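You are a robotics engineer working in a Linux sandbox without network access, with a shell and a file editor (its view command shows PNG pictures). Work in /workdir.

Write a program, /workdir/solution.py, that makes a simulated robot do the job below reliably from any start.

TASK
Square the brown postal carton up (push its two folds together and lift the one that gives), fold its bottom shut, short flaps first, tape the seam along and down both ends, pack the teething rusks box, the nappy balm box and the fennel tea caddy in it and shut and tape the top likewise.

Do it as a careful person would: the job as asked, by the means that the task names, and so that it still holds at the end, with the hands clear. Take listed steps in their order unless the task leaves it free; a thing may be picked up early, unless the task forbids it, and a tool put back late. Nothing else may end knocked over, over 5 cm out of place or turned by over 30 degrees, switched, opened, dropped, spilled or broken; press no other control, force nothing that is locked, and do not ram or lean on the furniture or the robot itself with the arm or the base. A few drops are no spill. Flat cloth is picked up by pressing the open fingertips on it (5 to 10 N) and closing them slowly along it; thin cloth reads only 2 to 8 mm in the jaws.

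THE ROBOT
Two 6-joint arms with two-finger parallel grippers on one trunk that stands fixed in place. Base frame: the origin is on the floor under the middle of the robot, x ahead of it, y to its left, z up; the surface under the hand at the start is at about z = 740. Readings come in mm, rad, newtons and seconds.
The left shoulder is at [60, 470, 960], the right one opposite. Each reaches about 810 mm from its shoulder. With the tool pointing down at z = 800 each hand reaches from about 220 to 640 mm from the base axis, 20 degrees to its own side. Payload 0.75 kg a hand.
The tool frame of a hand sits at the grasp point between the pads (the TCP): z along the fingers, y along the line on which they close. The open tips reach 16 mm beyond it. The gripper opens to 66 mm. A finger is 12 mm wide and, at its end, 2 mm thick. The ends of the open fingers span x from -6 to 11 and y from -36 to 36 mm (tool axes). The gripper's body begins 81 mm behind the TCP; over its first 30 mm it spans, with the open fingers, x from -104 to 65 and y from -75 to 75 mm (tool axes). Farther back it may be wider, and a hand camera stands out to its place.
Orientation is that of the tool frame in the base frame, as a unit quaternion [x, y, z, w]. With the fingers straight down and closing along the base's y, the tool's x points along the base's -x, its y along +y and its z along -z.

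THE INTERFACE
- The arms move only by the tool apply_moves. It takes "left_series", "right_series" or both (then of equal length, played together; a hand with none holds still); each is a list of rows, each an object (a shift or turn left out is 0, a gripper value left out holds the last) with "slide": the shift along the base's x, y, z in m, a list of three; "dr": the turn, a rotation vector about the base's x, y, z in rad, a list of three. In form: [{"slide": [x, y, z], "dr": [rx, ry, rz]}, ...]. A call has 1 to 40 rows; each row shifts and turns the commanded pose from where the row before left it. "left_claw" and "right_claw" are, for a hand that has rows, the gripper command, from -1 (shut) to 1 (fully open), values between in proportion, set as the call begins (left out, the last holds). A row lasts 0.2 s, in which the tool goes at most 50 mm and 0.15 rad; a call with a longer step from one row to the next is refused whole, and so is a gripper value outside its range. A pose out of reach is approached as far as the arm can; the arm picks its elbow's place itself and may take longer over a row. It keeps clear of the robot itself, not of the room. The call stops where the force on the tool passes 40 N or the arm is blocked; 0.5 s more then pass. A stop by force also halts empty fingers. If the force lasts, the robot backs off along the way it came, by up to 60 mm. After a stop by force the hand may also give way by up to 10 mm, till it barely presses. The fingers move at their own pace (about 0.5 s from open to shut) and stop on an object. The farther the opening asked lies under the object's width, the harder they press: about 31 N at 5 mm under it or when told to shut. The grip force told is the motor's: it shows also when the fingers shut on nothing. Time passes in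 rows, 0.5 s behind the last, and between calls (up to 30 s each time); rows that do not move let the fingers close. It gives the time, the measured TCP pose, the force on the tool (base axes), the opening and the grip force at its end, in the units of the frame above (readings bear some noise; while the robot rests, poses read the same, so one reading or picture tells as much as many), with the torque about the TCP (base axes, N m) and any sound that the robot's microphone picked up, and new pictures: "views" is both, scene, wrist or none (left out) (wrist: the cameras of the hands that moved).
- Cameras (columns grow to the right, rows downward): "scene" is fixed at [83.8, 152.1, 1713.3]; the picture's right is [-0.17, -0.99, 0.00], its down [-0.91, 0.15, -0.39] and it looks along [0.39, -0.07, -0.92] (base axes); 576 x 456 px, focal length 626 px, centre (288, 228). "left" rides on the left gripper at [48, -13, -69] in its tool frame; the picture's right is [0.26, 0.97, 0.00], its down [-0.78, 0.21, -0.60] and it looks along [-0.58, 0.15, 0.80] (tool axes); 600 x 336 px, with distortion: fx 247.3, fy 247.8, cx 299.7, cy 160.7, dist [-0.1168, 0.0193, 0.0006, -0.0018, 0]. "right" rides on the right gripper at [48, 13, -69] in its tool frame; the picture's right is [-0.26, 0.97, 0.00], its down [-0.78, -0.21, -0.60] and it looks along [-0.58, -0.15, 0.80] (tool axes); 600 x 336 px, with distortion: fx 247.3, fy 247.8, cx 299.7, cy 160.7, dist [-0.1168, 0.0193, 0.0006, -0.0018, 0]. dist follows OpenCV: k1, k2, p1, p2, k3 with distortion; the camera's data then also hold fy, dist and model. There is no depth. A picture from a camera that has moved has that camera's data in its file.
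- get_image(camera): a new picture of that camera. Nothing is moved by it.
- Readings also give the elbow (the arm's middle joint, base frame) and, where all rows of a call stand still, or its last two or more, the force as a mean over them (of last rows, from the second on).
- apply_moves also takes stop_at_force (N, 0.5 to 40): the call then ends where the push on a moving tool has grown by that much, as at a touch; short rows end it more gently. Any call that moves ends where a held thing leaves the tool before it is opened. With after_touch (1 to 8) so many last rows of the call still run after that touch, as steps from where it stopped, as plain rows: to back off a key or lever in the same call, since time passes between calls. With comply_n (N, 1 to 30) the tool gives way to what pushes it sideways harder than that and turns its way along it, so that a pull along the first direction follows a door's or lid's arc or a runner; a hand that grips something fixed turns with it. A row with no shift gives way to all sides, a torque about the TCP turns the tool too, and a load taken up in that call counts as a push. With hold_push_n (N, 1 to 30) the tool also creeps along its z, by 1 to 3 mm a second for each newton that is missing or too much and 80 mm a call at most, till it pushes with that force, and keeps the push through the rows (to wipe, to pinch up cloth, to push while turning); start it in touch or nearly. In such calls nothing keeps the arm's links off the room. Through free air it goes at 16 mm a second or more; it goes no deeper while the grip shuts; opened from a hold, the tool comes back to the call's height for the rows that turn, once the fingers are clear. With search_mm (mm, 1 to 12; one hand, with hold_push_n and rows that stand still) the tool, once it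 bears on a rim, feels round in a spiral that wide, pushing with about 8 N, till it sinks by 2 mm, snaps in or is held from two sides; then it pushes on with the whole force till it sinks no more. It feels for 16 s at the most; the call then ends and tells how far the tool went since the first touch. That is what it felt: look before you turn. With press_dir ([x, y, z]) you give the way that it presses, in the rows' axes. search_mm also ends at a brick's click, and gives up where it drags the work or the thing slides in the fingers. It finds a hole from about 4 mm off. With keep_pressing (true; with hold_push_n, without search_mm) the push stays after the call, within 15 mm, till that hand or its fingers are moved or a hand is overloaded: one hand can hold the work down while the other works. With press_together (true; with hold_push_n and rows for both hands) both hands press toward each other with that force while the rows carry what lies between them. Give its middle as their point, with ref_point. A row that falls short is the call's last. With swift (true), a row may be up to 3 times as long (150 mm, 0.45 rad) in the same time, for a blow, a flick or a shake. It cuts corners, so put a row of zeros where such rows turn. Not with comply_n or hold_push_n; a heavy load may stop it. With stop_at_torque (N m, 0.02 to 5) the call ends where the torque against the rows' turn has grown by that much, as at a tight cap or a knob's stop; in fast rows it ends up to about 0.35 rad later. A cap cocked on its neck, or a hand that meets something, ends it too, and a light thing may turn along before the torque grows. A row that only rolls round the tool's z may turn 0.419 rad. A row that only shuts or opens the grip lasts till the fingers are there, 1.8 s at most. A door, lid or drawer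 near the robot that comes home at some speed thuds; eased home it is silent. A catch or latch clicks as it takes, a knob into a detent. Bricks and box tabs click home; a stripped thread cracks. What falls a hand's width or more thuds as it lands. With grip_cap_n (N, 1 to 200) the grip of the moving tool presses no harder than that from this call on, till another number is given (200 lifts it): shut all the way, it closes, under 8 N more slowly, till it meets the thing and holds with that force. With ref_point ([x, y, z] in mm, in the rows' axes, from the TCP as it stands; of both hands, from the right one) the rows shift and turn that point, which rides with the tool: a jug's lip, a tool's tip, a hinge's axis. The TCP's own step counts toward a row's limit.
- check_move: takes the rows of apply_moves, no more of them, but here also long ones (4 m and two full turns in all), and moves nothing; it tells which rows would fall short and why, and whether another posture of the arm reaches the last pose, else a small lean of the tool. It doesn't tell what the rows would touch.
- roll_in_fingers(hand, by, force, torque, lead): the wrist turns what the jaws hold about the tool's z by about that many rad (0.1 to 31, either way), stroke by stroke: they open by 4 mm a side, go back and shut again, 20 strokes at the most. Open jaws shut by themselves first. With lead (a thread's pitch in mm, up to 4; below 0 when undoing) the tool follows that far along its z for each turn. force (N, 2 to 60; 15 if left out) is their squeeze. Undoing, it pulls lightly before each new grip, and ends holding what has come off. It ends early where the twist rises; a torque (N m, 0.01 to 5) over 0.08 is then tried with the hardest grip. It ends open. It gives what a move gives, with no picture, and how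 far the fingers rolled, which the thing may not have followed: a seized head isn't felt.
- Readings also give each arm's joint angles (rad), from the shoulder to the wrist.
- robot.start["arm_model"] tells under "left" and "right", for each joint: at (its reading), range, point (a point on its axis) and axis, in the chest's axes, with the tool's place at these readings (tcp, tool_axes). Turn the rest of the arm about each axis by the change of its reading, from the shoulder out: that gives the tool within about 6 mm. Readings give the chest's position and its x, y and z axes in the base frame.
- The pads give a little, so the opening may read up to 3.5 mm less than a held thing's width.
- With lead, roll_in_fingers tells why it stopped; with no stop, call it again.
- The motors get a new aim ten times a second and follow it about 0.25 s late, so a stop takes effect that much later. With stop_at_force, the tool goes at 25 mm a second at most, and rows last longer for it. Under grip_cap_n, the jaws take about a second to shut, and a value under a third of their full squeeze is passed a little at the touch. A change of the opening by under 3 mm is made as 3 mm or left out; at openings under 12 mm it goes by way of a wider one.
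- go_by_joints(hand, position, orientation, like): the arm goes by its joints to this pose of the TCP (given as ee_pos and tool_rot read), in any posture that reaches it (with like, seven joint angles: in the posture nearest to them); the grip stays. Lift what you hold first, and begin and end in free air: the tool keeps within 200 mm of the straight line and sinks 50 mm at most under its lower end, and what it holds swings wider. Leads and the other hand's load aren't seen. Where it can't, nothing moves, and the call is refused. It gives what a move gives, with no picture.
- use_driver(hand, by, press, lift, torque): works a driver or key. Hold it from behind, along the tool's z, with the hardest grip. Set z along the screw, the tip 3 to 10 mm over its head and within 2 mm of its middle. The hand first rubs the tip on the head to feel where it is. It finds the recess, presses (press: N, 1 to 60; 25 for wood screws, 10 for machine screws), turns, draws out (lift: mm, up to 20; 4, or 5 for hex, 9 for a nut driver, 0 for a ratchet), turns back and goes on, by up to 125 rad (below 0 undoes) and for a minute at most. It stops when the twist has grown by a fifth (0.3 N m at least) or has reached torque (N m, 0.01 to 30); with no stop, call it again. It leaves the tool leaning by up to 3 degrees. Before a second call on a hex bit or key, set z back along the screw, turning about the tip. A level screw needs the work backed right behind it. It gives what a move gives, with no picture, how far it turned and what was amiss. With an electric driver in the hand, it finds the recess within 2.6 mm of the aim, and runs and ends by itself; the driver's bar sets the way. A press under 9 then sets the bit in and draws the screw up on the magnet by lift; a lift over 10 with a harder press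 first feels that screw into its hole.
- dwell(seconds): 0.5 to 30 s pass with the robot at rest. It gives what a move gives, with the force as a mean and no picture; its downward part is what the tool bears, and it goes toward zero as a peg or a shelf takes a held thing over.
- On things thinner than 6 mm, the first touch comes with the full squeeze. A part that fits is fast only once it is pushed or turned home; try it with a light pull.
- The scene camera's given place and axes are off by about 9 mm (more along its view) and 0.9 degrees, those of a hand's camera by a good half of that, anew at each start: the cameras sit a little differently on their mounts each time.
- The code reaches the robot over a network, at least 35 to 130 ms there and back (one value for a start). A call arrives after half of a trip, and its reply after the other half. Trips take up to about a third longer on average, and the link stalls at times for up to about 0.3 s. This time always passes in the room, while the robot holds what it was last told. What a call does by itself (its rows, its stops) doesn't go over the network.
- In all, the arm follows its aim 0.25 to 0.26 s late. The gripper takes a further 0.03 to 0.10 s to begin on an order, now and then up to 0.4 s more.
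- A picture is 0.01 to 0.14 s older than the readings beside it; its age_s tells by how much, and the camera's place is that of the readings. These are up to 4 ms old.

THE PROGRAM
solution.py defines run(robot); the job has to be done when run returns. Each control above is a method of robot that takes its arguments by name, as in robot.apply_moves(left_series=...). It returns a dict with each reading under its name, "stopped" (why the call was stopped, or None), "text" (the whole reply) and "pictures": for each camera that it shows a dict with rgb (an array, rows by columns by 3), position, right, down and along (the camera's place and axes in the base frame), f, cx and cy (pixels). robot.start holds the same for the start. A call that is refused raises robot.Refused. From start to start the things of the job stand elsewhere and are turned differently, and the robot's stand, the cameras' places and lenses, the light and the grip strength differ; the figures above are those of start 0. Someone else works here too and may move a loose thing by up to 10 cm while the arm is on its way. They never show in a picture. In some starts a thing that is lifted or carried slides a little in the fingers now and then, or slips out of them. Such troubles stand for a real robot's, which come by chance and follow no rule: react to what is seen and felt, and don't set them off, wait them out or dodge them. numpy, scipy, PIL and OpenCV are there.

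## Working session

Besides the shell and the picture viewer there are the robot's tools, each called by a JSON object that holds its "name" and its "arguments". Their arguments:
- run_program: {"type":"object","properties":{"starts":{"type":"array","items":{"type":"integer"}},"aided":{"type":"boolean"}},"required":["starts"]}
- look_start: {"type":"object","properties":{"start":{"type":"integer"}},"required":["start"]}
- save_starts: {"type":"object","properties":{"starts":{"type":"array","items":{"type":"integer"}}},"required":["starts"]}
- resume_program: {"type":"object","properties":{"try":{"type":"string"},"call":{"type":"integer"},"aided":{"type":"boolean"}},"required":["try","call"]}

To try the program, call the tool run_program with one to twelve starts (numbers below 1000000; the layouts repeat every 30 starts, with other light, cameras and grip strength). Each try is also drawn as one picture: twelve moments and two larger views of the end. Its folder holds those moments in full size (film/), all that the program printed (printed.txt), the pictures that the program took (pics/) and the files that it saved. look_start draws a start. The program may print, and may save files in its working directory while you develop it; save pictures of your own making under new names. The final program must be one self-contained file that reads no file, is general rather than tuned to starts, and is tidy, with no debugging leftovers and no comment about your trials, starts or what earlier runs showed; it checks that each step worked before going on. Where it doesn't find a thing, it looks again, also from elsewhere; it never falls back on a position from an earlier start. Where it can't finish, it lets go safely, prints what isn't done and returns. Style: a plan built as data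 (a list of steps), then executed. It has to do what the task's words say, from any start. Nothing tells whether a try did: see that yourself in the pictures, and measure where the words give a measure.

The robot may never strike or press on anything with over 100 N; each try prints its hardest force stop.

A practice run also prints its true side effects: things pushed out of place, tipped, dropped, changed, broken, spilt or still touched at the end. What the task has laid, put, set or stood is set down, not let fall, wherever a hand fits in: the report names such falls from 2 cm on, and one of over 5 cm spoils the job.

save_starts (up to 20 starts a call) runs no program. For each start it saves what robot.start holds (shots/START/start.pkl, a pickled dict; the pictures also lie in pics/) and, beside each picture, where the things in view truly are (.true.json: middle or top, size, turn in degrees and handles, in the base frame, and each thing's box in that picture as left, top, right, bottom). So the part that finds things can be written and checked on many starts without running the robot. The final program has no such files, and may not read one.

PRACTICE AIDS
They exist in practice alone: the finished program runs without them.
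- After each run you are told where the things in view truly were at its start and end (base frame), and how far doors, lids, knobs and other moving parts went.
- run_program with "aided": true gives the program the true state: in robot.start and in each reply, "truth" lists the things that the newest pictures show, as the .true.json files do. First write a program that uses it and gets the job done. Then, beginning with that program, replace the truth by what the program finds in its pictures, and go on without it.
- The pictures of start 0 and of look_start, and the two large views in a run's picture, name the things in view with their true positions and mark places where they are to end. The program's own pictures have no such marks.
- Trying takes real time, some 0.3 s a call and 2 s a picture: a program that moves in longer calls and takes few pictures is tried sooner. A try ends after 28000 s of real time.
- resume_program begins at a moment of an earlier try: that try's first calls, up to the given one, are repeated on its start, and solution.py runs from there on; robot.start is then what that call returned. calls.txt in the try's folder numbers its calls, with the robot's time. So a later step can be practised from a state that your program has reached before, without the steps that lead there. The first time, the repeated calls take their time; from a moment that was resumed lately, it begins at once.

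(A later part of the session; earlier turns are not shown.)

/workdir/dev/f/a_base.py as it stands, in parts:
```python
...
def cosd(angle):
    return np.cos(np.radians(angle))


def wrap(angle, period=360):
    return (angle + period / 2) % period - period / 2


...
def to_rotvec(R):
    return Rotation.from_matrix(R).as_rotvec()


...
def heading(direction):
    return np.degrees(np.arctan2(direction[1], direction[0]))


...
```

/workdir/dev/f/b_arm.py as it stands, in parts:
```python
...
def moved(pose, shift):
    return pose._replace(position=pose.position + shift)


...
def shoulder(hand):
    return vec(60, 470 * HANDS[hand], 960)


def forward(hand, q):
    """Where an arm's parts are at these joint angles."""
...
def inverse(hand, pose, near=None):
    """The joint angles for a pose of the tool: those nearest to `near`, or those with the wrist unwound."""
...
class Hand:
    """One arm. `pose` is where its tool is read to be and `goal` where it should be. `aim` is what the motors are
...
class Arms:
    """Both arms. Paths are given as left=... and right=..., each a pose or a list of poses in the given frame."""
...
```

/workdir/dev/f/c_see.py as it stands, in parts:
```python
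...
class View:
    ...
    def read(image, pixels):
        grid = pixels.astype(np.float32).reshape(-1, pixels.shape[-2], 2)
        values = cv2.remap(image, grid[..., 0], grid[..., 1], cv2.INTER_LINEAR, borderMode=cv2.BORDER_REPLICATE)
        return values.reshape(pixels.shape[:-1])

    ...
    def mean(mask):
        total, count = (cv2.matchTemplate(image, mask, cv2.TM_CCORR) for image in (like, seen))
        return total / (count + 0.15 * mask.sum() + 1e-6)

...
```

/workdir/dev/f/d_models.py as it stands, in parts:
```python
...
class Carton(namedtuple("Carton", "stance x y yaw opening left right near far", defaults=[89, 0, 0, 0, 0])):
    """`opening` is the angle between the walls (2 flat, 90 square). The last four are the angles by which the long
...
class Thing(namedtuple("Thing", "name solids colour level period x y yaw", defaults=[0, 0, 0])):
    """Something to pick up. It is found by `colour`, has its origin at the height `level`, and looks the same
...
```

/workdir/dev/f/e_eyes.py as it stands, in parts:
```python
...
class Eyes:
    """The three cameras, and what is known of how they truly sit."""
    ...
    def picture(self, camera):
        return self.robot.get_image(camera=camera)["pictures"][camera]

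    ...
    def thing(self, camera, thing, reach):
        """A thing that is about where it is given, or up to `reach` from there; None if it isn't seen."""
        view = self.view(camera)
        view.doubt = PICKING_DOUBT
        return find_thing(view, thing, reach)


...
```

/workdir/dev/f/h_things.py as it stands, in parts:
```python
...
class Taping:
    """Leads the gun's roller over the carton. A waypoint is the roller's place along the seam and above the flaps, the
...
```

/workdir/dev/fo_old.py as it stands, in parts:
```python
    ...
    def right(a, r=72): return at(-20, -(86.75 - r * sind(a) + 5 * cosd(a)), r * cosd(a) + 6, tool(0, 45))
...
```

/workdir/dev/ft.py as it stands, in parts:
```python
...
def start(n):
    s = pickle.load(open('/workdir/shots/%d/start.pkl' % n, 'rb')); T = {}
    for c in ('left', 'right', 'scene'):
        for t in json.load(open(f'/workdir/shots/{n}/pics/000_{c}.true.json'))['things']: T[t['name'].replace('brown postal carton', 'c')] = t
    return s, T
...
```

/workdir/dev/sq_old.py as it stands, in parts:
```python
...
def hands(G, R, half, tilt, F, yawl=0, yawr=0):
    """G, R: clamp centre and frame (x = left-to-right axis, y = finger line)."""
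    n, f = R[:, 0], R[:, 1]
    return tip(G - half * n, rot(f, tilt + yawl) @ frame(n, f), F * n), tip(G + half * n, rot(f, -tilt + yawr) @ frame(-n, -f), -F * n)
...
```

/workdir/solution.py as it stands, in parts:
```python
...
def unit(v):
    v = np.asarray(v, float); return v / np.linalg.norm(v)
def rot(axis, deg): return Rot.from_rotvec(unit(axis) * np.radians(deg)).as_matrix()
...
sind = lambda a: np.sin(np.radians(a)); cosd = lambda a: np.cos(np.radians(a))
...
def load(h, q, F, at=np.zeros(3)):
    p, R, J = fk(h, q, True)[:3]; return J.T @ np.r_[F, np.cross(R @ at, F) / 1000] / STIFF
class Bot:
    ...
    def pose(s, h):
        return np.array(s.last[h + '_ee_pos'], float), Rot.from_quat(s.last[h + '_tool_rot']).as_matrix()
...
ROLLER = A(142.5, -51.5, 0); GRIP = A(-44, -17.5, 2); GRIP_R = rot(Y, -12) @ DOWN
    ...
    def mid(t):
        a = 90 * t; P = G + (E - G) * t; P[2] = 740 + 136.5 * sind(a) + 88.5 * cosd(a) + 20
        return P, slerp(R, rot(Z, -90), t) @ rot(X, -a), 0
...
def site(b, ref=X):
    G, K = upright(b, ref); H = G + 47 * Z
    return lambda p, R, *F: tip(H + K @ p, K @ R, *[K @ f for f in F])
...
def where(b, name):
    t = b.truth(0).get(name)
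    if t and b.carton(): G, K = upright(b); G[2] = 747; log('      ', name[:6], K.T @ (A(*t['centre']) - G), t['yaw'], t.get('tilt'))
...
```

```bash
        tilt = np.interp(angle, [0, 70, 100, 150], [25, 15, 10, -5])
        return on_short_flap(1, angle, off, force, tilt, np.interp(angle, [0, 30, 60], [30, 15, 0]))

    def above(side, angle, off, height):
        pose = push(side, angle, off)
        return tip_at(at_height(pose.position + TO_TIP * pose.axes[:, 2], height), pose.axes)

    arms.grip(left=50, right=50)
    site = job.approach(arms.swing, **both(above, (0, 30, 140)))
    arms.fly(site, 15, **both(push, (0, 30), (0, 12)))
    arms.go(site, 6, **both(push, *short_fold(0, 15, 30, 45, 60, 75, 92)))
    arms.go(site, 6, right=both(push, *OVERBEND)["right"])
    arms.wait(15)
    arms.go(site, 8, left=[push(1, angle) for angle in (85, 75, 65, 55, 45)], right=both(push, *EASE_BACK)["right"])
    arms.fly(site, left=above(1, 30, 0, 130), right=above(-1, 50, 0, 130))
    check(job.look(job.carton._replace(near=55, far=98), cameras=HANDS).far > 84, "the far flap sprang back")


def long_fold(first):
    angles = (first, 0, 15, 30, 45, 60, 75, 90)
    return [(angle, 0, np.interp(angle, [first, 30, 90], [0, 3, 8.5])) for angle in angles]


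def check_pressed(job, *hands):
    for hand in hands:
        check(hand.tip[2] < job.carton.site().position[2] + 18, f"the {hand.name} long flap doesn't go down")


def fold_bottom_long_flaps(job):
    arms = job.arms
    arms.grip(left=59, right=59)
    site = job.approach(arms.fly, **both(beside))
    arms.fly(site, 15, **both(on_long_flap, (-15, 35), (-15, 12)))
    arms.go(site, 6, **both(on_long_flap, *long_fold(-15)))
    check_pressed(job, arms.left, arms.right)


def fold_top_long_flaps(job):
    """The left hand keeps the near flap level until the right long flap lies on it."""
    arms = job.arms

    def on_near_flap(angle, off=0, force=0):
        axes = rot(Y, -np.interp(angle, [0, 60, 90], [30, 20, 10])) @ rot(Z, -15) @ axes_zx(-Z, -Y)
        return on_flap(-X, vec(-LONG, 35, 0), np.interp(angle, [0, 90], [66, 55]), angle, axes, off + 4, force)

    def fold(name):
        arms.fly(site, 15, **{name: both(on_long_flap, (-23, 35), (-23, 12))[name]})
        arms.go(site, 6, **{name: both(on_long_flap, *long_fold(-23))[name]})
        check_pressed(job, arms.hands[name])

    arms.grip(left=0, right=59)
    site = job.approach(arms.swing, left=on_near_flap(50, 75), right=beside(-1, out=180))
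    arms.go(site, 8, rest=2, left=[on_near_flap(*stage) for stage in ((50, 15), (60, 0, 2), (75, 0, 3), (92, 0, 4))])
    fold("right")
    arms.fly(site, 15, left=[on_near_flap(90, 10), on_near_flap(90, 115)._replace(axes=on_near_flap(40).axes)])
    arms.fly(site, left=beside(1, out=180))
    arms.grip(left=59)
    fold("left")


HOLDING = rot(Z, -25) @ rot(Y, -38) @ DOWN


def hold_shut(job):
    """The left hand takes over both long flaps, one finger on each, near the seam's near end."""
    arms, site = job.arms, job.carton.site()

    def across_seam(angle, off=0, force=0):
        return moved(on_flap(Y, vec(-70, WIDE - 30, 7.2), 57, angle, HOLDING, 1.75, force), off * Z)

    arms.wait(5)
    arms.go(site, 8, rest=0, left=[on_long_flap(1, angle) for angle in (80, 65, 50, 35)])
    arms.fly(site, left=[beside(1, 0, 120, 120), tip_at(vec(-70, 90, 120), rot(Z, -25) @ rot(Y, -20) @ DOWN),
                         across_seam(45, 45)])
    arms.grip(left=OPEN)
    arms.fly(site, 10, left=across_seam(45, 12))
    stages = ((50, 1), (60, 3), (75, 6), (90, 10), (90, 14))
    arms.go(site, 5, rest=2, left=[across_seam(angle, 0, force) for angle, force in stages])
    arms.go(site, 5, rest=0, right=on_long_flap(-1, 90))
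    arms.fly(site, 20, right=[on_long_flap(-1, 90, 25), beside(-1, above=120)])
    arms.swing(right=CLEAR["right"])
    carton = job.look(job.carton._replace(left=90, right=90, near=92, far=92))
    check(min(carton.left, carton.right) > 78, "a long flap got away")


E
cat > dev/f/h_things.py <<'E'
# ---------------------------------------------------------------- picking things up

def find(job, name, thing):
    """Looks for a thing with a hand's camera, from one place after another."""
    side = HANDS[name]
    for x, y, z in ((290, 340, 1000), (380, 380, 1030), (250, 440, 1030), (350, 220, 1080)):
        job.arms.swing(**{name: Pose(vec(x, side * y, z), DOWN)})
        seen = job.eyes.thing(name, thing._replace(x=x + 140, y=side * y), 220)
        if seen:
            return seen
    raise Trouble(f"the {thing.name} isn't to be seen")


def close_in(job, name, thing, grasp, opening):
    """Finds a thing and lowers the open fingers round it, looking again on the way; gives the thing as it lies."""
    arms, backward = job.arms, grasp.axes[:, 0] * vec(1, 1, 0)
    for _ in range(3):
        arms.grip(**{name: OPEN})
        thing = find(job, name, thing)
        for move, above, back in ((arms.swing, 130, 45), (arms.fly, 55, 25)):
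            move(thing.site(), **{name: moved(grasp, above * Z + back * backward)})
            seen = job.eyes.thing(name, thing, 25)
            if not seen or np.hypot(seen.x - thing.x, seen.y - thing.y) > 25:
                arms.fly(thing.site(), **{name: moved(grasp, 150 * Z)})
                break
            thing = seen
        else:
            arms.grip(**{name: opening})
            arms.fly(thing.site(), 15, **{name: moved(grasp, 42 * Z)})
            arms.go(thing.site(), 8, **{name: grasp})
            return thing
    raise Trouble(f"the {thing.name} doesn't stay put")


# ---------------------------------------------------------------- packing

FLOOR = 747.0


def pack(job, good, height, width, grasp, turn, spots):
    """Carries one of the goods into the carton, lowers it at the first of `spots` and shoves it on to the second.
    `grasp` is how deep the fingers take it, how far they lean and how far they are off its middle."""
    arms, (depth, lean, off) = job.arms, grasp
    grasp = tip_at(vec(off, 0, height - depth), rot(Y, lean) @ axes_zx(-Z, -X))
    good = close_in(job, "left", good._replace(yaw=-90), grasp, width + 18)
    arms.grip(15, left=0)

    def set_down(frame):
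        arms.go(frame, 4, left=[moved(grasp, 6 * Z), moved(grasp, -2 * Z)])
        arms.grip(left=width + 12)
        job.put_back = None

    def put_back():
        arms.fly(good.site(), 15, left=[moved(grasp, 200 * Z), moved(grasp, 20 * Z)])
        set_down(good.site())

    def check_grip():
        check(abs(arms.left.opening - width) < 6, f"the {good.name} isn't in the fingers")

    def inside(spot, above=0):
        frame = within(job.carton.site(), Pose(vec(*spot, 0), rot(Z, turn - 90)))
        return frame._replace(position=at_height(frame.position, FLOOR + above))

    check_grip()
    arms.go(good.site(), 8, left=moved(grasp, 30 * Z))
    job.put_back = put_back
    lifted, over = moved(good.site(), 156 * Z), inside(spots[0], 198)
    passing = Pose(over.position + 200 * Y, slerp(lifted.axes, over.axes, 0.6))
    arms.fly(speed=25, left=[within(frame, grasp) for frame in (lifted, passing)])
    job.look()
    arms.fly(inside(spots[0], 198), 25, left=grasp)
    check_grip()
    arms.fly(inside(spots[0], 50), 15, left=grasp)
    arms.go(speed=6, left=[within(frame, grasp) for frame in (inside(spots[0], 8), inside(spots[1], 6))])
    check_grip()
    set_down(inside(spots[1]))
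    way_out = inside(spots[1], 30), inside(mix(vec(*spots[1]), vec(*spots[0]), 0.4), 70), inside(spots[1], 160)
    arms.fly(speed=15, left=[within(frame, grasp) for frame in way_out])
    arms.fly(moved(inside(spots[1], 183), 200 * Y), left=grasp)


# ---------------------------------------------------------------- taping

ROLLER, ROLLER_RADIUS, GUN_WEIGHT, GUN_CENTRE = vec(142.5, -51.5, 0), 12.0, 3.5, vec(20, 0, 0)
GUN_GRIP = Pose(vec(-44, -17.5, 2), rot(Y, -12) @ DOWN)


def gun_load(weight):
    return Load(weight, *[GUN_GRIP.axes.T @ (point - GUN_GRIP.position) for point in (GUN_CENTRE, ROLLER)])


def nose_down(pitch):
    return rot(Y, pitch) @ rot(X, 90)


def raising(gun):
    """The grip's path that rears the lying gun up on its nose, so that its weight never twists it in the fingers."""
    lying = gun.site()
    roller, reared = lying.position + lying.axes @ ROLLER, rot(Z, min(5, gun.yaw)) @ nose_down(66)
    path = []
    for t in np.linspace(0, 1, 13):
        axes = slerp(lying.axes, reared, t)
        flat = axes[2, 2]
        height = TABLE + 29 * flat + ROLLER_RADIUS * np.sqrt(max(0, 1 - flat ** 2)) + 150 * max(0, 0.6 - flat)
        path.append(within(Pose(at_height(roller - 110 * t * lying.axes[:, 0], height) - axes @ ROLLER, axes), GUN_GRIP))
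    return path


def take_gun(job):
    arms = job.arms
    gun = close_in(job, "right", GUN, GUN_GRIP, 53)
    job.gun_place = job.gun_place or gun
    arms.grip(right=0)
    check(abs(arms.right.opening - 19) < 5, "the tape gun's handle isn't in the fingers")
    job.put_back = lambda: lay_gun_down(job)
    arms.go(speed=12, turn=0.06, right=raising(gun)[1:])
    arms.right.load = gun_load(GUN_WEIGHT)


def lay_gun_down(job):
    arms, path = job.arms, raising(job.gun_place)[::-1]
    job.put_back = None
    arms.go(speed=20, right=[moved(path[0], 60 * Z), path[0]])
    arms.right.load = gun_load(2)
    arms.go(speed=10, turn=0.06, rest=2, right=path[1:])
    arms.right.load = Load()
    arms.grip(right=53)
    arms.fly(speed=20, right=moved(path[-1], 130 * Z))


class Taping:
    """Leads the gun's roller over the carton. A waypoint is the roller's place along the seam and above the flaps, the
    gun's pitch, and the push along the seam and upward. After each move a look tells where the roller truly is."""

    def __init__(self, job):
        self.job, self.arms = job, job.arms
        self.shift, self.twist = np.zeros(3), np.zeros(3)
        self.roller, self.sounds = None, ""

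    def site(self):
        return moved(self.job.carton.site(), 5.25 * Z)

    def pose(self, along, above, pitch, push=(0, 0), aside=0):
        axes, force = from_rotvec(self.twist) @ nose_down(pitch), vec(push[0], 0, push[1])
        moment = np.cross(axes @ (ROLLER - GUN_GRIP.position), force)
        moment += np.cross(axes @ (GUN_CENTRE - GUN_GRIP.position), 2 * Z)
        give = rot(Z, moment @ axes[:, 2] / 110)
        position = vec(along, aside, above) + self.shift + axes @ (GUN_GRIP.position - ROLLER)
        return Pose(position, axes @ give @ GUN_GRIP.axes, force)

    def go(self, *waypoints, speed=4, free=(0, 0)):
        """`free` tells whether nothing holds the roller along the seam, and up and down, so that a miss that way can
        be made up for. Gives whether tape was heard to run."""
        site = self.site()
        self.arms.go(site, speed, rest=2, right=[self.pose(*waypoint) for waypoint in waypoints])
        heard = self.arms.heard
        self.sounds += heard
        gun = self.job.eyes.held_gun(self.job.carton)
        self.roller = site.axes.T @ (gun.position + gun.axes @ ROLLER - site.position)
        along, above, _, *rest = waypoints[-1]
        wanted = vec(along, rest[1] if len(rest) > 1 else 0, above)
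        self.shift -= vec(0.8 * free[0], 0.6, 0.8 * free[1]) * (self.roller - wanted)
        self.twist += 0.4 * np.cross(site.axes.T @ gun.axes[:, 2], -Y)
        return "rip" in heard

    def far_end(self):
        self.go((160, 50, 56, (0, 0), -120), speed=25, free=(1, 1))
        self.go((160, 40, 56), speed=20, free=(1, 1))
        self.go((158, 10, 56), (158, -44, 58), speed=8, free=(1, 1))
        self.go((150, -46, 58), speed=8, free=(1, 1))
        self.go((140, -46, 60, (-1, 0)), (135, -46, 76, (-3, 0)))
        force = 4.2
        while "rip" not in self.sounds:
            check(force < 8, "the tape doesn't take on the far end")
            self.go((135, -46, 76, (-force, 0)))
            force += 0.8
        push = (-max(force, 5.5), 0)
        self.go((135, -46, 76, push), (135, -28, 76, push))
        self.go((135, -6, 75, push))

    def top(self):
        push = (-1.5, -8)
        self.go((135, -6, 72), (139, 6, 66), (132, 20, 66))
        self.go((108, 20, 66), free=(1, 1))
        self.go((104, 12, 66), (102, 11, 66, push))
        self.go((78, 11, 66, push))
        hold_aside(self.job)
        along = 78
        while self.roller[0] > -106:
            along -= min(30, self.roller[0] + 111)
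            check(along > -150, "the roller doesn't get along the seam")
            self.go((along, 11, 66, push))
        return along

    def near_end(self, along):
        self.go((along, 11, 66), (self.roller[0] - 8, 19, 58), (-132, 18, 40), (-143, 8, 28), free=(1, 1))
        self.go((-142, -8, 28), free=(1, 1))
        force = 6
        while not self.go((-135, -8, 28), (-135, -8, 28, (force, 0))):
            force += 1.5
            check(force < 12, "the tape doesn't take on the near end")
        above = -8
        while self.roller[2] > -40:
            above -= min(14, self.roller[2] + 44)
            check(above > -65, "the roller doesn't get down the near end")
            self.go((-135, above, 28, (force + 1, -1)))
        check("snap" not in self.sounds, "the tape parted on the way")
        self.go((-135, above, 28), (-150, above, 30), (-157, 6, 38))
        self.go((-165, 60, 45), speed=8)
        self.go((-100, 85, 60, (0, 0), -200), speed=20)
        check("snap" in self.sounds, "the tape wasn't cut")


BESIDE_SEAM = rot(X, -40) @ axes_zx(-Z, -Y)


def hold_aside(job):
    """Once the tape holds the far end, the left hand moves out of the gun's way and presses the left flap."""
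    arms, site = job.arms, job.carton.site()
    arms.go(site, 5, rest=0, left=tip_at(vec(-70, 0, 9), HOLDING))
    arms.fly(site, 20, left=[tip_at(vec(-82, 3, 24), HOLDING), tip_at(vec(-90, 110, 50), HOLDING),
                             tip_at(vec(-20, 110, 50), BESIDE_SEAM), tip_at(vec(-10, 62, 25), BESIDE_SEAM)])
    arms.go(site, 4, rest=2, left=[tip_at(vec(-10, 56, 9), BESIDE_SEAM, -force * Z) for force in (0, 20)])


def tape_seam(job):
    arms, site = job.arms, job.carton.site()
    take_gun(job)
    taping = Taping(job)
    taping.far_end()
    taping.near_end(taping.top())
    arms.go(site, 5, rest=0, left=tip_at(vec(-10, 56, 9), BESIDE_SEAM))
    arms.fly(site, 20, left=[tip_at(vec(-10, out, above), BESIDE_SEAM) for out, above in ((62, 40), (170, 120))])
    lay_gun_down(job)
    carton = job.look()
    check(min(carton.left, carton.right) > 82, "the tape doesn't hold the flaps down")


E
cat > dev/f/i_plan.py <<'E'
# ---------------------------------------------------------------- the plan

Step = namedtuple("Step", "what action arguments", defaults=[()])

PLAN = [
    Step("find the carton", survey),
    Step("draw the flat carton into reach", drag_into_reach),
    Step("square the carton up", square_up),
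    Step("stand it bottom up", stand_up),
    Step("spread the long bottom flaps", spread_long_flaps),
    Step("fold the short bottom flaps", fold_bottom_short_flaps),
    Step("turn the seam toward the gun", slide, (385, -70, 11, TURNING)),
    Step("fold the long bottom flaps", fold_bottom_long_flaps),
    Step("hold the bottom shut", hold_shut),
    Step("tape the bottom", tape_seam),
    Step("tip the carton over", tip_over),
    Step("set it on its bottom", set_upright),
    Step("pack the teething rusks box", pack, (RUSKS, 70, 46, (22, -12, 0), 0, ((-20, -13), (-44, -13)))),
    Step("pack the nappy balm box", pack, (BALM, 34, 40, (16, -12, -15), 90, ((45, -12), (-17, -12)))),
    Step("pack the fennel tea caddy", pack, (CADDY, 72, 53, (22, 10, 0), 0, ((-12, 45), (-12, 45)))),
    Step("turn the carton for its short flaps", slide, (358, -55, -25)),
    Step("fold the short top flaps", fold_top_short_flaps),
    Step("turn the seam toward the gun", slide, (385, -70, 13)),
    Step("fold the long top flaps", fold_top_long_flaps),
    Step("hold the top shut", hold_shut),
    Step("tape the top", tape_seam),
    Step("take the hands away", Job.stand_clear),
]


def run(robot):
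    job = Job(robot)
    for step in PLAN:
        step.action(job, *step.arguments)
E
sed -i 's/        self.put_back = None$/        self.put_back = self.gun_place = None/' dev/f/g_carton.py; grep -n "gun_place" dev/f/*.py | head
```

```text
dev/f/g_carton.py:12:        self.put_back = self.gun_place = None
dev/f/h_things.py:112:    job.gun_place = job.gun_place or gun
dev/f/h_things.py:121:    arms, path = job.arms, raising(job.gun_place)[::-1]
```

```bash
cd /workdir; cat > dev/ov.py <<'E'

# ================================================================ DEV OVERLAY
import pickle, os, time, traceback
np.set_printoptions(precision=1, suppress=True, linewidth=200)
def log(*a):
    with open('log.txt', 'a') as f: f.write(' '.join(' '.join(str(x) for x in a).split()).replace('[ ', '[') + '\n')
def I(v): return np.round(v).astype(int)
class Rec:
    def __init__(s, robot):
        s.r = robot; s.start = s.last = robot.start; s.Refused = robot.Refused; s.n = CFG.get('call', 0); s.T = {}; s.pics = {}
    def __getattr__(s, name):
        def call(**kw):
            r = getattr(s.r, name)(**kw); s.n += 1
            if name == 'get_image':
                s.pics.update(r['pictures']); s.T.update({t['name'].replace('brown postal carton', 'c'): t for t in r.get('truth', [])})
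            else:
                s.last = r; s.T = {}; s.pics = {}
                if r['stopped']: log(s.n, 'STOP', r['stopped'][:90])
                if r.get('heard') and 'rip' not in r['heard']: log(s.n, 'HEARD', r['heard'])
            return r
        return call
def true_carton(T, like):
    P, Q, D, E = [], [], [], []; th = np.nan; fl = np.full(8, np.nan)
    for k, sg in (('c left wall', 0), ('c right wall', 0), ('c back wall', 1)):
        if k in T: th = 180 - T[k]['now'] if sg else T[k]['now']
    if np.isnan(th): th = 2 if like.opening < 6 else 88
    d = vec(cosd(th), 0, sind(th)); mid = dict(front=-86.75 * d, back=86.75 * d, left=-121.75 * X, right=121.75 * X); ax = dict(front=-X, back=X, left=d, right=-d)
    if th < 12 and 'c' in T: return Carton('lying', *T['c']['centre'][:2], T['c']['yaw'], th)
    for k, t in T.items():
        w = k.split()
        if k == 'c': P.append(mid['front']); Q.append(t['centre'])
        elif w[0] == 'c' and w[-1] == 'wall': P.append(mid[w[1]]); Q.append(t['centre'])
        elif w[0] == 'c' and w[-1] == 'flap':
            e = 1 if w[2] == 'top' else -1; fl[list(mid).index(w[1]) + 2 + 2 * e] = t['now']
            P.append(mid[w[1]] + e * Y * (47 if w[1] in ('left', 'right') else 50.5)); Q.append(t['pivot']); D.append(-e * ax[w[1]] * 60); E.append(vec(*t['axis']) * 60)
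    if len(P) < 2 or not D: return None
    P, Q = np.array(P), np.array(Q); R = Rotation.align_vectors(np.r_[Q - Q.mean(0), E], np.r_[P - P.mean(0), D])[0].as_matrix(); G = Q.mean(0) - R @ P.mean(0)
    k = np.argmax(np.abs(R[2]))
    if k == 2:
        if 'c' in T: return Carton('lying', *T['c']['centre'][:2], T['c']['yaw'], th)
        return Carton('lying', *(G - 86.75 * R @ d)[:2], heading(R[:, 0]), th)
    if k == 0: st = 'on end'; up = R[:, 1]; n = R[:, 0] * np.sign(R[2, 0]); yaw = heading(-up)
    else:
        st = 'upright' if R[2, 1] > 0 else 'inverted'; up = R[:, 1] * np.sign(R[2, 1]); n = R[:, 0] * np.sign(R[:, 0] @ rot(Z, like.yaw)[:, 0]); yaw = heading(n)
    f = fl[4:] if up @ R[:, 1] > 0 else fl[:4]
    return Carton(st, G[0], G[1], yaw, th if up @ R[:, 1] > 0 else 180 - th, *(f[:2] if np.cross(n, up) @ R[:, 2] > 0 else f[1::-1]), *(f[2:] if n @ R[:, 0] > 0 else f[:1:-1]))
def true_thing(T, thing):
    t = [t for k, t in T.items() if thing.name in k]
    if t: return thing._replace(x=t[0]['centre'][0], y=t[0]['centre'][1], yaw=thing.yaw + (wrap(t[0]['yaw'] - thing.yaw, thing.period) if thing.period else 0))
def true_gun(T, pose):
    g = T.get('red tape gun'); Rk = pose.axes @ GUN_GRIP.axes.T
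    if not g: return None
    c = vec(*g['centre']); d = vec(*g['handles'][0]) - c; z = unit(Rk[:, 2] * vec(1, 1, 0) + 1e-6 * X) * sind(g['tilt']) + Z * cosd(g['tilt'])
    return Pose(c, Rotation.align_vectors([d, z * 60], [vec(-93.7, -17.5, 0), Z * 60])[0].as_matrix())
THINGS = {t.name: t for t in (RUSKS, BALM, CADDY, GUN)}
def plain(v):
    if isinstance(v, Thing): return ('Thing', v.name, *v[-3:])
    if isinstance(v, (Carton, Pose, Load)): return (type(v).__name__, *v)
    if isinstance(v, (list, tuple)): return [plain(u) for u in v]
    if isinstance(v, dict): return {k: plain(u) for k, u in v.items()}
    return v
def fancy(v):
    if isinstance(v, tuple): return Thing(*THINGS[v[1]][:-3], *v[2:]) if v[0] == 'Thing' else globals()[v[0]](*v[1:])
    if isinstance(v, list): return [fancy(u) for u in v]
    if isinstance(v, dict): return {k: fancy(u) for k, u in v.items()}
    return v
def eye_state(e): return plain({k: v for k, v in e.__dict__.items() if k not in ('robot', 'arms', 'finger_views')})
def dump(e, kind, args, state):
    r = e.robot
    if not CFG.get('dump', 1): return
    pics = {c: {**p, 'rgb': cv2.imencode('.png', p['rgb'])[1]} for c, p in r.pics.items()}
    with open('cases.pkl', 'ab') as f: pickle.dump(dict(kind=kind, n=r.n, step=CFG.get('now'), args=plain(args), eyes=state, pics=pics, T=r.T, readings={k: v for k, v in r.last.items() if k not in ('pictures', 'text', 'truth', 'arm_model')}), f)
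def fmt(c): return '%s %s' % (c.stance, I(np.nan_to_num(vec(*c[1:]), nan=999))) if c else 'None'
_carton, _thing, _held = Eyes.carton, Eyes.thing, getattr(Eyes, 'held_gun', None)
def e_carton(e, expected, cameras):
    st = eye_state(e); t0 = time.process_time(); err = None
    try: c = _carton(e, expected, cameras)
    except Trouble as x: c, err = None, x
    t = true_carton(e.robot.T, c or expected[0]); dump(e, 'carton', (expected, list(cameras)), st)
    log(e.robot.n, 'carton', len(cameras) + 1, fmt(t or c), *(('err', np.nan_to_num(vec(*c[1:4]) - vec(*t[1:4])), I(np.nan_to_num(vec(*c[4:]) - vec(*t[4:])))) if c and t else ('' if c else 'UNSEEN',)), '%.1fs' % (time.process_time() - t0))
    if 'c' in CFG['truth'] and t: return Carton(t.stance, *np.where(np.isnan(t[1:]), expected[0][1:], t[1:]))
    if err: raise err
    return c
def e_thing(e, camera, thing, reach):
    st = eye_state(e); c = _thing(e, camera, thing, reach); t = true_thing(e.robot.T, thing); dump(e, 'thing', (camera, thing, reach), st)
    log(e.robot.n, thing.name[:8], I((t or c)[-3:]) if t or c else '', *(('err', vec(*c[-3:]) - vec(*t[-3:])) if c and t else ('' if c else 'UNSEEN',)))
    return t if 't' in CFG['truth'] else c
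def e_held(e, *args):
    st = eye_state(e); pose = e.arms.right.pose; Rk = pose.axes @ GUN_GRIP.axes.T; c = Pose(pose.position - Rk @ GUN_GRIP.position, Rk)
    if _held: c = _held(e, *args)
    for cam in ('scene', 'right', 'left'):
        if cam not in e.robot.pics and 'g' in CFG['truth']: e.picture(cam)
    t = true_gun(e.robot.T, pose); dump(e, 'held', args, st); CFG['gun'] = (c, t)
    return t if 'g' in CFG['truth'] and t else c
Eyes.carton, Eyes.thing, Eyes.held_gun = e_carton, e_thing, e_held
_tgo = Taping.go
def t_go(s, *W, **kw):
    r = _tgo(s, *W, **kw); c, t = CFG['gun']; R = s.arms.robot; site = s.site(); loc = lambda g: site.axes.T @ (g.position + g.axes @ ROLLER - site.position); w = W[-1]
    tc = true_carton(R.T, s.job.carton); pit = lambda g: np.degrees(np.arctan2(-g.axes[2, 0], g.axes[:, 0] @ site.axes[:, 0])); est = loc(c)
    if tc and t: site = moved(tc.site(), 5.25 * Z)
    log(R.n, 'T', I(w[:3]), w[3] if len(w) > 3 else '', '>', *((I(loc(t)), 'p%.0f' % pit(t), 'e', I(est - loc(t))) if t else (I(est), 'p%.0f' % pit(c))), 'M%.1f' % R.last['right_ft_torque'][1], 'w%.0f' % s.arms.right.opening, 'D%d' % np.linalg.norm(forward('right', s.arms.right.joints).wrist - shoulder('right')), R.last.get('heard') or '')
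    return r
Taping.go = t_go
LIM = vec([-3.05, 3.05], [-1.81, 1.22], [0.035, 3.1], [-3.05, 3.05], [-1.83, 2.19], [-3.05, 3.05])
_aims = Hand.aims
def h_aims(h, poses):
    q = h.joints
    for p in [h.goal] + poses:
        q1 = inverse(h.name, p, q)
        if (q1 < LIM[:, 0]).any() or (q1 > LIM[:, 1]).any() or np.abs(q1 - q).max() > .6 or q1[2] < .3: log('!! joints', h.name, I(p.position), I(np.degrees(q)), I(np.degrees(q1))); break
        q = q1
    return _aims(h, poses)
Hand.aims = h_aims
_go = Arms.go
def a_go(a, *args, **kw):
    _go(a, *args, **kw)
    with open('moves.txt', 'a') as f:
        for n, h in a.hands.items():
            if n in kw: f.write(' '.join(('%d %s %s e%s %.1f F%s w%.1f' % (a.robot.n, n[0], I(h.tip), h.pose.position - h.goal.position, np.degrees(np.linalg.norm(to_rotvec(h.pose.axes @ h.goal.axes.T))), I(h.force), h.opening)).split()).replace('[ ', '[') + '\n')
Arms.go = a_go
_job = Job.__init__
def j_init(job, robot):
    if 'state' not in CFG: return _job(job, robot)
    fv = Eyes.finger_view; Eyes.finger_view = lambda *a: None; robot.start = {**robot.start, 'pictures': dict(left=0, right=0)}
    if 'left_ee_pos' not in robot.start: robot.start.update(pickle.loads(CFG['state'])['readings']); robot.last = robot.start
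    _job(job, robot); Eyes.finger_view = fv; S = pickle.loads(CFG['state'])
    job.__dict__.update(fancy(S['job'])); job.eyes.__dict__.update(fancy(S['eyes']))
    for n, h in job.arms.hands.items(): h.__dict__.update(fancy(S[n]))
Job.__init__ = j_init
def logged(i, step):
    def action(job, *a):
        r = job.arms.robot; CFG['now'] = step.action.__name__
        S = dict(job=plain({k: v for k, v in job.__dict__.items() if k not in ('arms', 'eyes', 'put_back')}), eyes=eye_state(job.eyes), readings={k: v for k, v in r.last.items() if k not in ('pictures', 'text', 'truth', 'arm_model')}, **{n: plain(h.__dict__) for n, h in job.arms.hands.items()})
        with open('steps.pkl', 'ab') as f: pickle.dump((r.n, i, pickle.dumps(S)), f)
        log('=====', i, step.action.__name__, 'call', r.n, 't%d' % r.last['time_s'])
        if i > CFG.get('until', 99): raise SystemError('until')
        try: return step.action(job, *a)
        except Trouble as x:
            log('TROUBLE', x)
            if CFG.get('halt'): raise SystemError('halt')
            raise
    return step._replace(action=action)
PLAN[:] = [logged(i, s) if i >= CFG.get('first', 0) else s._replace(action=lambda *a: None) for i, s in enumerate(PLAN)]
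_run = run
def run(robot):
    try: _run(Rec(robot)); log('===== END')
    except Exception as x: log('FAILED', repr(x), [(f.name, f.lineno) for f in traceback.extract_tb(x.__traceback__)[-4:]])
E
cat > dev/B <<'E'
#!/usr/bin/env python3
# B [truth=ctg] [until=N] [halt=1] [dump=0] [from=RUNDIR:STEP[:k]] | B final : build solution.py
import sys, glob, pickle, py_compile
src = ''.join(open(f).read().rstrip() + '\n\n\n' for f in sorted(glob.glob('/workdir/dev/f/*.py'))).rstrip() + '\n'
if sys.argv[1:] != ['final']:
    C = dict(truth='')
    for a in sys.argv[1:]:
        k, v = a.split('='); C[k] = int(v) if v.isdigit() else v
    if 'from' in C:
        d, step, *k = C.pop('from').split(':'); L = []
        with open(glob.glob('/workdir/runs/%s*' % d)[0] + '/steps.pkl', 'rb') as f:
            while True:
                try: L.append(pickle.load(f))
                except EOFError: break
        C['call'], C['first'], C['state'] = [l for l in L if l[1] == int(step)][int(k[0]) if k else 0]; print('resume', glob.glob('/workdir/runs/%s*' % d)[0], 'call', C['call'])
    src += '\nCFG = %r\n' % C + open('/workdir/dev/ov.py').read()
open('/workdir/solution.py', 'w').write(src); py_compile.compile('/workdir/solution.py', doraise=True)
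E
chmod +x dev/B; python3 -c "import pyflakes" 2>&1; dev/B truth=ctg
```

```text
Traceback (most recent call last):
  File "<string>", line 1, in <module>
    import pyflakes
ModuleNotFoundError: No module named 'pyflakes'
```

{"name": "run_program", "arguments": {"starts": [34], "aided": true}}

```text
start 34: the program ran to its end; ended at 946 s after 546 calls; force stops 1, the hardest at 45 N; side effects: none; picture: runs/078_start34/film.png
truly, at the start (base frame, mm): brown postal carton middle [378.0, 7.0, 742.0], turned -82.0 degrees; teething rusks box middle [567.0, 294.0, 779.0], turned -104.0 degrees; brown postal carton inside top [334.0, 1.0, 828.0], turned -82.0 degrees; nappy balm box middle [397.0, 336.0, 761.0], turned -100.0 degrees; fennel tea caddy middle [483.0, 315.0, 780.0], turned -104.0 degrees; brown postal carton front bottom flap middle [285.0, -6.0, 742.0], turned to 0.0 degrees (shut 90.0, open 0.0); brown postal carton left wall middle [373.0, 42.0, 749.0], turned to 2.0 degrees (shut 90.0, open 0.0); brown postal carton back wall middle [403.0, -161.0, 752.0], turned to 178.0 degrees (shut 90.0, open 0.0); brown postal carton left bottom flap middle [284.0, 29.0, 749.0], turned to 0.0 degrees (shut 90.0, open 0.0); brown postal carton back bottom flap middle [310.0, -174.0, 752.0], turned to 0.0 degrees (shut 90.0, open 0.0); brown postal carton front top flap middle [471.0, 21.0, 742.0], turned to 0.0 degrees (shut 90.0, open 0.0); brown postal carton left top flap middle [462.0, 55.0, 749.0], turned to 0.0 degrees (shut 90.0, open 0.0); brown postal carton back top flap middle [496.0, -147.0, 752.0], turned to 0.0 degrees (shut 90.0, open 0.0); cream goods tray middle [485.0, 314.0, 747.0], turned -104.0 degrees
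truly, at the end (base frame, mm): brown postal carton middle [365.0, 18.0, 792.0], turned 13.0 degrees; cream goods tray middle [485.0, 314.0, 747.0], turned -104.0 degrees; brown postal carton back wall middle [409.0, -150.0, 792.0], turned to 92.0 degrees (shut 90.0, open 0.0); brown postal carton back top flap middle [399.0, -108.0, 843.0], turned to 90.0 degrees (shut 90.0, open 0.0); brown postal carton left top flap middle [310.0, -82.0, 839.0], turned to 90.0 degrees (shut 90.0, open 0.0); brown postal carton left wall middle [268.0, -93.0, 792.0], turned to 88.0 degrees (shut 90.0, open 0.0); red tape gun middle [554.0, -421.0, 769.0], turned 0.0 degrees; brown postal carton front top flap middle [374.0, -24.0, 843.0], turned to 90.3 degrees (shut 90.0, open 0.0); brown postal carton right top flap middle [464.0, -49.0, 834.0], turned to 96.4 degrees (shut 90.0, open 0.0); brown postal carton right wall middle [506.0, -39.0, 792.0], turned to 88.0 degrees (shut 90.0, open 0.0)
truly, parts that move: brown postal carton front bottom flap turns from 90 (shut) to 0 (open) degrees: 0 at the start, -32.5 to 90.5 on the way, 90 at the end; brown postal carton left wall turns from 90 (shut) to 0 (open) degrees: 2 at the start, 2 to 131.4 on the way, 88 at the end; brown postal carton back wall turns from 90 (shut) to 0 (open) degrees: 178 at the start, 48.6 to 178 on the way, 92 at the end; brown postal carton left bottom flap turns from 90 (shut) to 0 (open) degrees: 0 at the start, 0 to 161.3 on the way, 89.8 at the end; brown postal carton back bottom flap turns from 90 (shut) to 0 (open) degrees: 0 at the start, -32.1 to 90.6 on the way, 90 at the end; brown postal carton front top flap turns from 90 (shut) to 0 (open) degrees: 0 at the start, -49.6 to 90.3 on the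 way, 90.3 at the end; brown postal carton left top flap turns from 90 (shut) to 0 (open) degrees: 0 at the start, 0 to 92.1 on the way, 90 at the end; brown postal carton back top flap turns from 90 (shut) to 0 (open) degrees: 0 at the start, -52.1 to 90.5 on the way, 90 at the end
```

```bash
cd /workdir; dev/L
```

```text
===== 0 survey call 0 t0
7 carton 3 lying [378 7 -82 2 0 0 0 0] err [18.8 5.6 -0.8] [0 0 0 0 0] 0.3s
===== 1 drag_into_reach call 7 t3
12 carton 3 lying [378 7 -82 2 0 0 0 0] err [17.3 3.3 -0.4] [0 0 0 0 0] 0.4s
22 carton 1 lying [322 21 -90 2 0 0 0 0] err [18.5 4.6 -0.9] [0 0 0 0 0] 0.1s
===== 2 square_up call 22 t23
27 carton 3 lying [322 21 -90 2 0 0 0 0] err [18.8 2.6 -0.6] [-2 0 0 0 0] 0.4s
43 carton 1 lying [324 32 -90 36 0 0 0 0] err [18.2 3.9 -1.3] [-1 0 0 0 0] 0.2s
57 STOP stopped in row 20 (right hand): the held thing left the tool; the commanded pose is now th
63 carton 1 lying [418 -46 -90 85 0 0 0 0] err [16.2 1.3 -0.8] [0 0 0 0 0] 0.2s
===== 3 stand_up call 63 t157
!! joints right [326 -204 986] [43 -16 135 2 15 41] [50 -17 136 -37 17 81]
69 carton 3 lying [418 -46 -90 85 0 0 0 0] err [15.2 -1.3 -1.5] [1 0 0 0 0] 0.4s
78 carton 1 inverted [341 -13 91 92 0 -1 1 1] err [16.7 3.5 -0.9] [-1 0 1 -1 2] 0.1s
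===== 4 spread_long_flaps call 78 t185
84 carton 3 inverted [341 -13 91 92 0 -1 1 1] err [0.3 4.6 0.1] [0 -2 -2 -2 1] 0.5s
92 carton 1 inverted [346 -14 90 92 -14 -13 1 1] err [17.1 4.9 -0.6] [0 0 2 -2 2] 0.1s
===== 5 fold_bottom_short_flaps call 92 t207
98 carton 3 inverted [346 -14 90 92 -14 -13 1 1] err [16. 2.7 -0.9] [-1 -1 2 -2 3] 0.4s
106 carton 3 inverted [345 -13 90 91 -14 -13 96 99] err [16.2 0.9 -0.7] [0 -2 2 -1 -4] 0.4s
===== 6 slide call 106 t248
112 carton 3 inverted [345 -13 90 91 -14 -13 96 99] err [8.3 1.7 -1.9] [-1 2 1 -5 4] 0.4s
118 carton 1 inverted [378 -69 11 92 -12 -14 96 98] err [15.5 0.4 -1.3] [-1 0 1 -6 1] 0.1s
===== 7 fold_bottom_long_flaps call 118 t271
123 carton 3 inverted [378 -69 11 92 -12 -14 96 98] err [13.6 1.3 -0.6] [0 1 0 -5 1] 0.4s
===== 8 hold_shut call 125 t286
135 carton 1 inverted [379 -71 10 92 90 90 100 98] err [15.1 1.3 -0.9] [0 -1 -6 -8 -7] 0.1s
===== 9 tape_seam call 135 t316
138 tape gun [546 -422 1] err [-2.9 11.3 0.8]
140 tape gun [546 -422 1] err [-2.3 2.9 0.9]
142 tape gun [546 -422 1] UNSEEN
151 T [160 50 56] (0, 0) > [156 -114 49] p57 e [4 1 7] M0.1 w22 D496
155 T [160 40 56] > [156 7 37] p57 e [4 -1 7] M0.2 w22 D513
159 T [158 -44 58] > [161 -3 -46] p59 e [5 1 8] M0.2 w22 D494
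163 T [150 -46 58] > [146 2 -47] p60 e [7 1 8] M0.3 w22 D486
167 T [135 -46 76] (-3, 0) > [134 -2 -45] p78 e [-1 0 7] M-0.7 w22 D548 rip
171 T [135 -28 76] (-5.5, 0) > [136 2 -28] p77 e [-26 0 9] M-0.9 w24 D554 rip
175 T [135 -6 75] (-5.5, 0) > [135 3 -5] p77 e [-26 0 8] M-0.8 w24 D559 rip
179 T [132 20 66] > [136 3 16] p67 e [2 -3 10] M0.3 w22 D522
183 T [108 20 66] > [112 3 21] p67 e [2 -2 10] M0.1 w22 D504
187 T [102 11 66] (-1.5, -8) > [104 4 9] p65 e [-10 -4 7] M-0.8 w22 D497 rip
191 T [78 11 66] (-1.5, -8) > [81 -4 10] p66 e [-11 -4 6] M-0.5 w22 D476 rip, rip
194 STOP stopped in row 19 (left hand): the force on the tool passed its limit at 45 N (the reading
199 T [48 11 66] (-1.5, -8) > [46 -10 10] p67 e [-9 4 7] M-0.3 w22 D451 rip
203 T [18 11 66] (-1.5, -8) > [16 -6 10] p67 e [-9 3 7] M-0.3 w22 D426 rip, rip
207 T [-12 11 66] (-1.5, -8) > [-15 -6 10] p67 e [-10 4 7] M-0.2 w22 D401 rip
211 T [-42 11 66] (-1.5, -8) > [-42 -5 10] p66 e [-11 4 7] M-0.3 w22 D378 rip, rip
215 T [-72 11 66] (-1.5, -8) > [-72 -7 10] p66 e [-10 6 7] M-0.2 w22 D356 rip
219 T [-102 11 66] (-1.5, -8) > [-105 -6 10] p67 e [-10 6 7] M-0.3 w22 D335 rip, rip
223 T [-108 11 66] (-1.5, -8) > [-110 -7 10] p67 e [-11 6 7] M-0.2 w22 D332
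228 T [-143 8 28] > [-139 -2 22] p27 e [1 6 9] M0.4 w22 D194
232 T [-142 -8 28] > [-142 -1 -6] p27 e [2 4 8] M0.3 w22 D179
236 T [-135 -8 28] (6, 0) > [-136 -9 -14] p30 e [16 6 29] M0.9 w23 D177 rip
240 T [-135 -22 28] (7, -1) > [-136 -11 -32] p30 e [17 6 30] M0.8 w23 D171 rip
244 T [-135 -34 28] (7, -1) > [-137 -12 -44] p31 e [19 9 31] M0.9 w23 D169 rip
248 T [-157 6 38] > [-172 -5 -9] p44 e [20 10 26] M0.3 w23 D215
249 HEARD snap
252 T [-165 60 45] > [-186 -8 45] p52 e [23 11 24] M0.3 w23 D272 snap
256 T [-100 85 60] (0, 0) > [-123 -212 76] p68 e [29 13 19] M0.1 w23 D341
263 carton 1 inverted [378 -68 10 92 90 90 96 98] err [15.6 1.4 -0.8] [0 -6 -6 4 0] 0.1s
===== 10 tip_over call 263 t457
269 carton 3 inverted [378 -68 10 92 90 90 96 98] err [15.1 2.2 -0.7] [0 -4 -11 3 3] 0.4s
276 carton 1 on end [408 -21 4 88 1 0 0 0] err [16.9 -2.1 -1.3] [1 0 1 1 2] 0.1s
===== 11 set_upright call 276 t487
283 carton 3 on end [408 -21 4 88 1 0 0 0] err [15.6 -3. -0.7] [1 -2 -2 2 -2] 0.5s
294 carton 1 upright [371 49 0 88 -23 -25 0 0] err [15.7 2.1 -0.6] [0 0 0 -1 -1] 0.1s
===== 12 pack call 294 t527
297 teething [567 294 -104] err [9.4 -15.1 3.4]
299 teething [567 294 -104] err [4.2 -4.2 0.1]
301 teething [567 294 -104] err [2.6 -1.5 0.3]
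308 carton 1 upright [372 49 0 88 -23 -25 0 0] err [15.6 2.4 -0.7] [0 0 0 -1 0] 0.1s
===== 13 pack call 315 t568
318 nappy ba [397 336 -100] err [3.9 -15.2 0.9]
320 nappy ba [397 336 -100] err [6. -4.7 0.9]
322 nappy ba [397 336 -100] err [3.1 -1.7 1.2]
329 carton 1 upright [372 49 0 88 -23 -25 0 0] err [15.6 2.4 -0.7] [0 1 0 0 0] 0.1s
===== 14 pack call 336 t613
339 fennel t [483 315 -90] err [5.8 -13. 0. ]
341 fennel t [483 315 -90] err [0.9 -9. 0. ]
343 fennel t [483 315 -90] err [-0.3 -7.2 0. ]
350 carton 1 upright [371 49 0 88 -23 -25 0 0] err [15.6 2.2 -0.7] [0 0 0 -1 0] 0.1s
===== 15 slide call 357 t650
363 carton 3 upright [372 49 0 88 -23 -25 0 0] err [11.8 -0.8 -0.8] [-1 0 0 1 -1] 0.5s
369 carton 1 upright [356 -54 -25 88 -22 -25 0 0] err [13.4 2.7 -0.7] [1 0 0 0 -1] 0.1s
===== 16 fold_top_short_flaps call 369 t670
374 carton 3 upright [356 -54 -25 88 -22 -25 0 0] err [0.6 7.3 -0.7] [0 0 0 4 -2] 0.5s
383 carton 3 upright [358 -55 -27 88 -22 -25 54 97] err [1.1 8.1 -0.4] [1 0 0 -2 -2] 0.5s
===== 17 slide call 383 t713
389 carton 3 upright [358 -55 -27 88 -22 -25 54 97] err [10.6 -2.7 -1.1] [0 -2 0 -1 1] 0.5s
395 carton 1 upright [387 -66 12 88 -21 -25 54 96] err [15.6 1.5 -0.9] [0 0 0 -1 0] 0.1s
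===== 18 fold_top_long_flaps call 395 t736
400 carton 3 upright [387 -66 12 88 -21 -25 54 96] err [14.1 2.6 -1. ] [0 0 0 -3 -1] 0.5s
===== 19 hold_shut call 408 t772
418 carton 1 upright [387 -66 13 88 89 90 90 96] err [16.2 1.8 -0.7] [0 -4 -2 2 -5] 0.1s
===== 20 tape_seam call 418 t802
421 tape gun [550 -425 2] err [-1. 8.6 1.2]
423 tape gun [550 -425 2] err [-2. 1.8 1.2]
425 tape gun [550 -425 2] err [0.3 1.5 1.2]
434 T [160 50 56] (0, 0) > [154 -114 47] p57 e [7 0 6] M0.1 w22 D489
438 T [160 40 56] > [161 0 40] p57 e [6 2 7] M0.1 w22 D509
442 T [158 -44 58] > [153 0 -46] p60 e [8 0 7] M0.2 w22 D494
446 T [150 -46 58] > [150 -1 -46] p60 e [7 1 7] M0.2 w22 D489
450 T [135 -46 76] (-3, 0) > [136 0 -46] p77 e [-2 -1 5] M-0.7 w22 D550 rip
454 T [135 -28 76] (-5.5, 0) > [135 1 -31] p76 e [-28 -1 8] M-0.8 w24 D552 rip
458 T [135 -6 75] (-5.5, 0) > [134 1 -7] p76 e [-28 -1 7] M-0.7 w24 D552 rip
462 T [132 20 66] > [136 3 17] p67 e [3 -3 9] M0.3 w22 D513
466 T [108 20 66] > [111 0 16] p67 e [5 -2 10] M0.2 w22 D492
470 T [102 11 66] (-1.5, -8) > [102 1 10] p66 e [-6 -4 6] M-0.8 w22 D487 rip
474 T [78 11 66] (-1.5, -8) > [79 -3 10] p67 e [-8 -4 7] M-0.5 w22 D466 rip
481 T [48 11 66] (-1.5, -8) > [49 -2 10] p67 e [-7 -3 7] M-0.5 w22 D437 rip, rip
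485 T [18 11 66] (-1.5, -8) > [18 -2 10] p67 e [-8 -2 7] M-0.5 w22 D409 rip
489 T [-12 11 66] (-1.5, -8) > [-9 1 10] p66 e [-9 -2 6] M-0.5 w22 D382 rip, rip
493 T [-42 11 66] (-1.5, -8) > [-39 -1 10] p66 e [-8 -2 6] M-0.5 w22 D355 rip
497 T [-72 11 66] (-1.5, -8) > [-71 -2 10] p66 e [-6 0 6] M-0.5 w22 D330 rip, rip
501 T [-102 11 66] (-1.5, -8) > [-99 -2 10] p66 e [-10 1 6] M-0.4 w22 D306 rip
505 T [-114 11 66] (-1.5, -8) > [-111 0 10] p66 e [-9 -1 6] M-0.5 w22 D295 rip
510 T [-143 8 28] > [-143 6 7] p30 e [5 -3 10] M0.3 w22 D153
514 T [-142 -8 28] > [-144 1 -7] p30 e [6 -2 10] M0.4 w22 D148
518 T [-135 -8 28] (6, 0) > [-136 0 -17] p33 e [22 -2 34] M1.0 w24 D156 rip
522 T [-135 -22 28] (7, -1) > [-137 -3 -36] p35 e [26 -2 36] M1.0 w24 D156 rip
526 T [-135 -30 28] (7, -1) > [-136 -2 -44] p35 e [25 -2 36] M1.0 w24 D157 rip
530 T [-157 6 38] > [-180 0 -12] p48 e [30 3 31] M0.3 w24 D177
531 HEARD snap
534 T [-165 60 45] > [-190 -2 44] p55 e [31 4 28] M0.3 w24 D221 snap
538 T [-100 85 60] (0, 0) > [-132 -202 79] p71 e [37 5 19] M0.1 w24 D310
545 carton 1 upright [387 -66 13 88 90 90 90 96] err [15.9 2.1 -0.9] [0 -8 -5 0 0] 0.1s
===== 21 stand_clear call 545 t940
===== END
```

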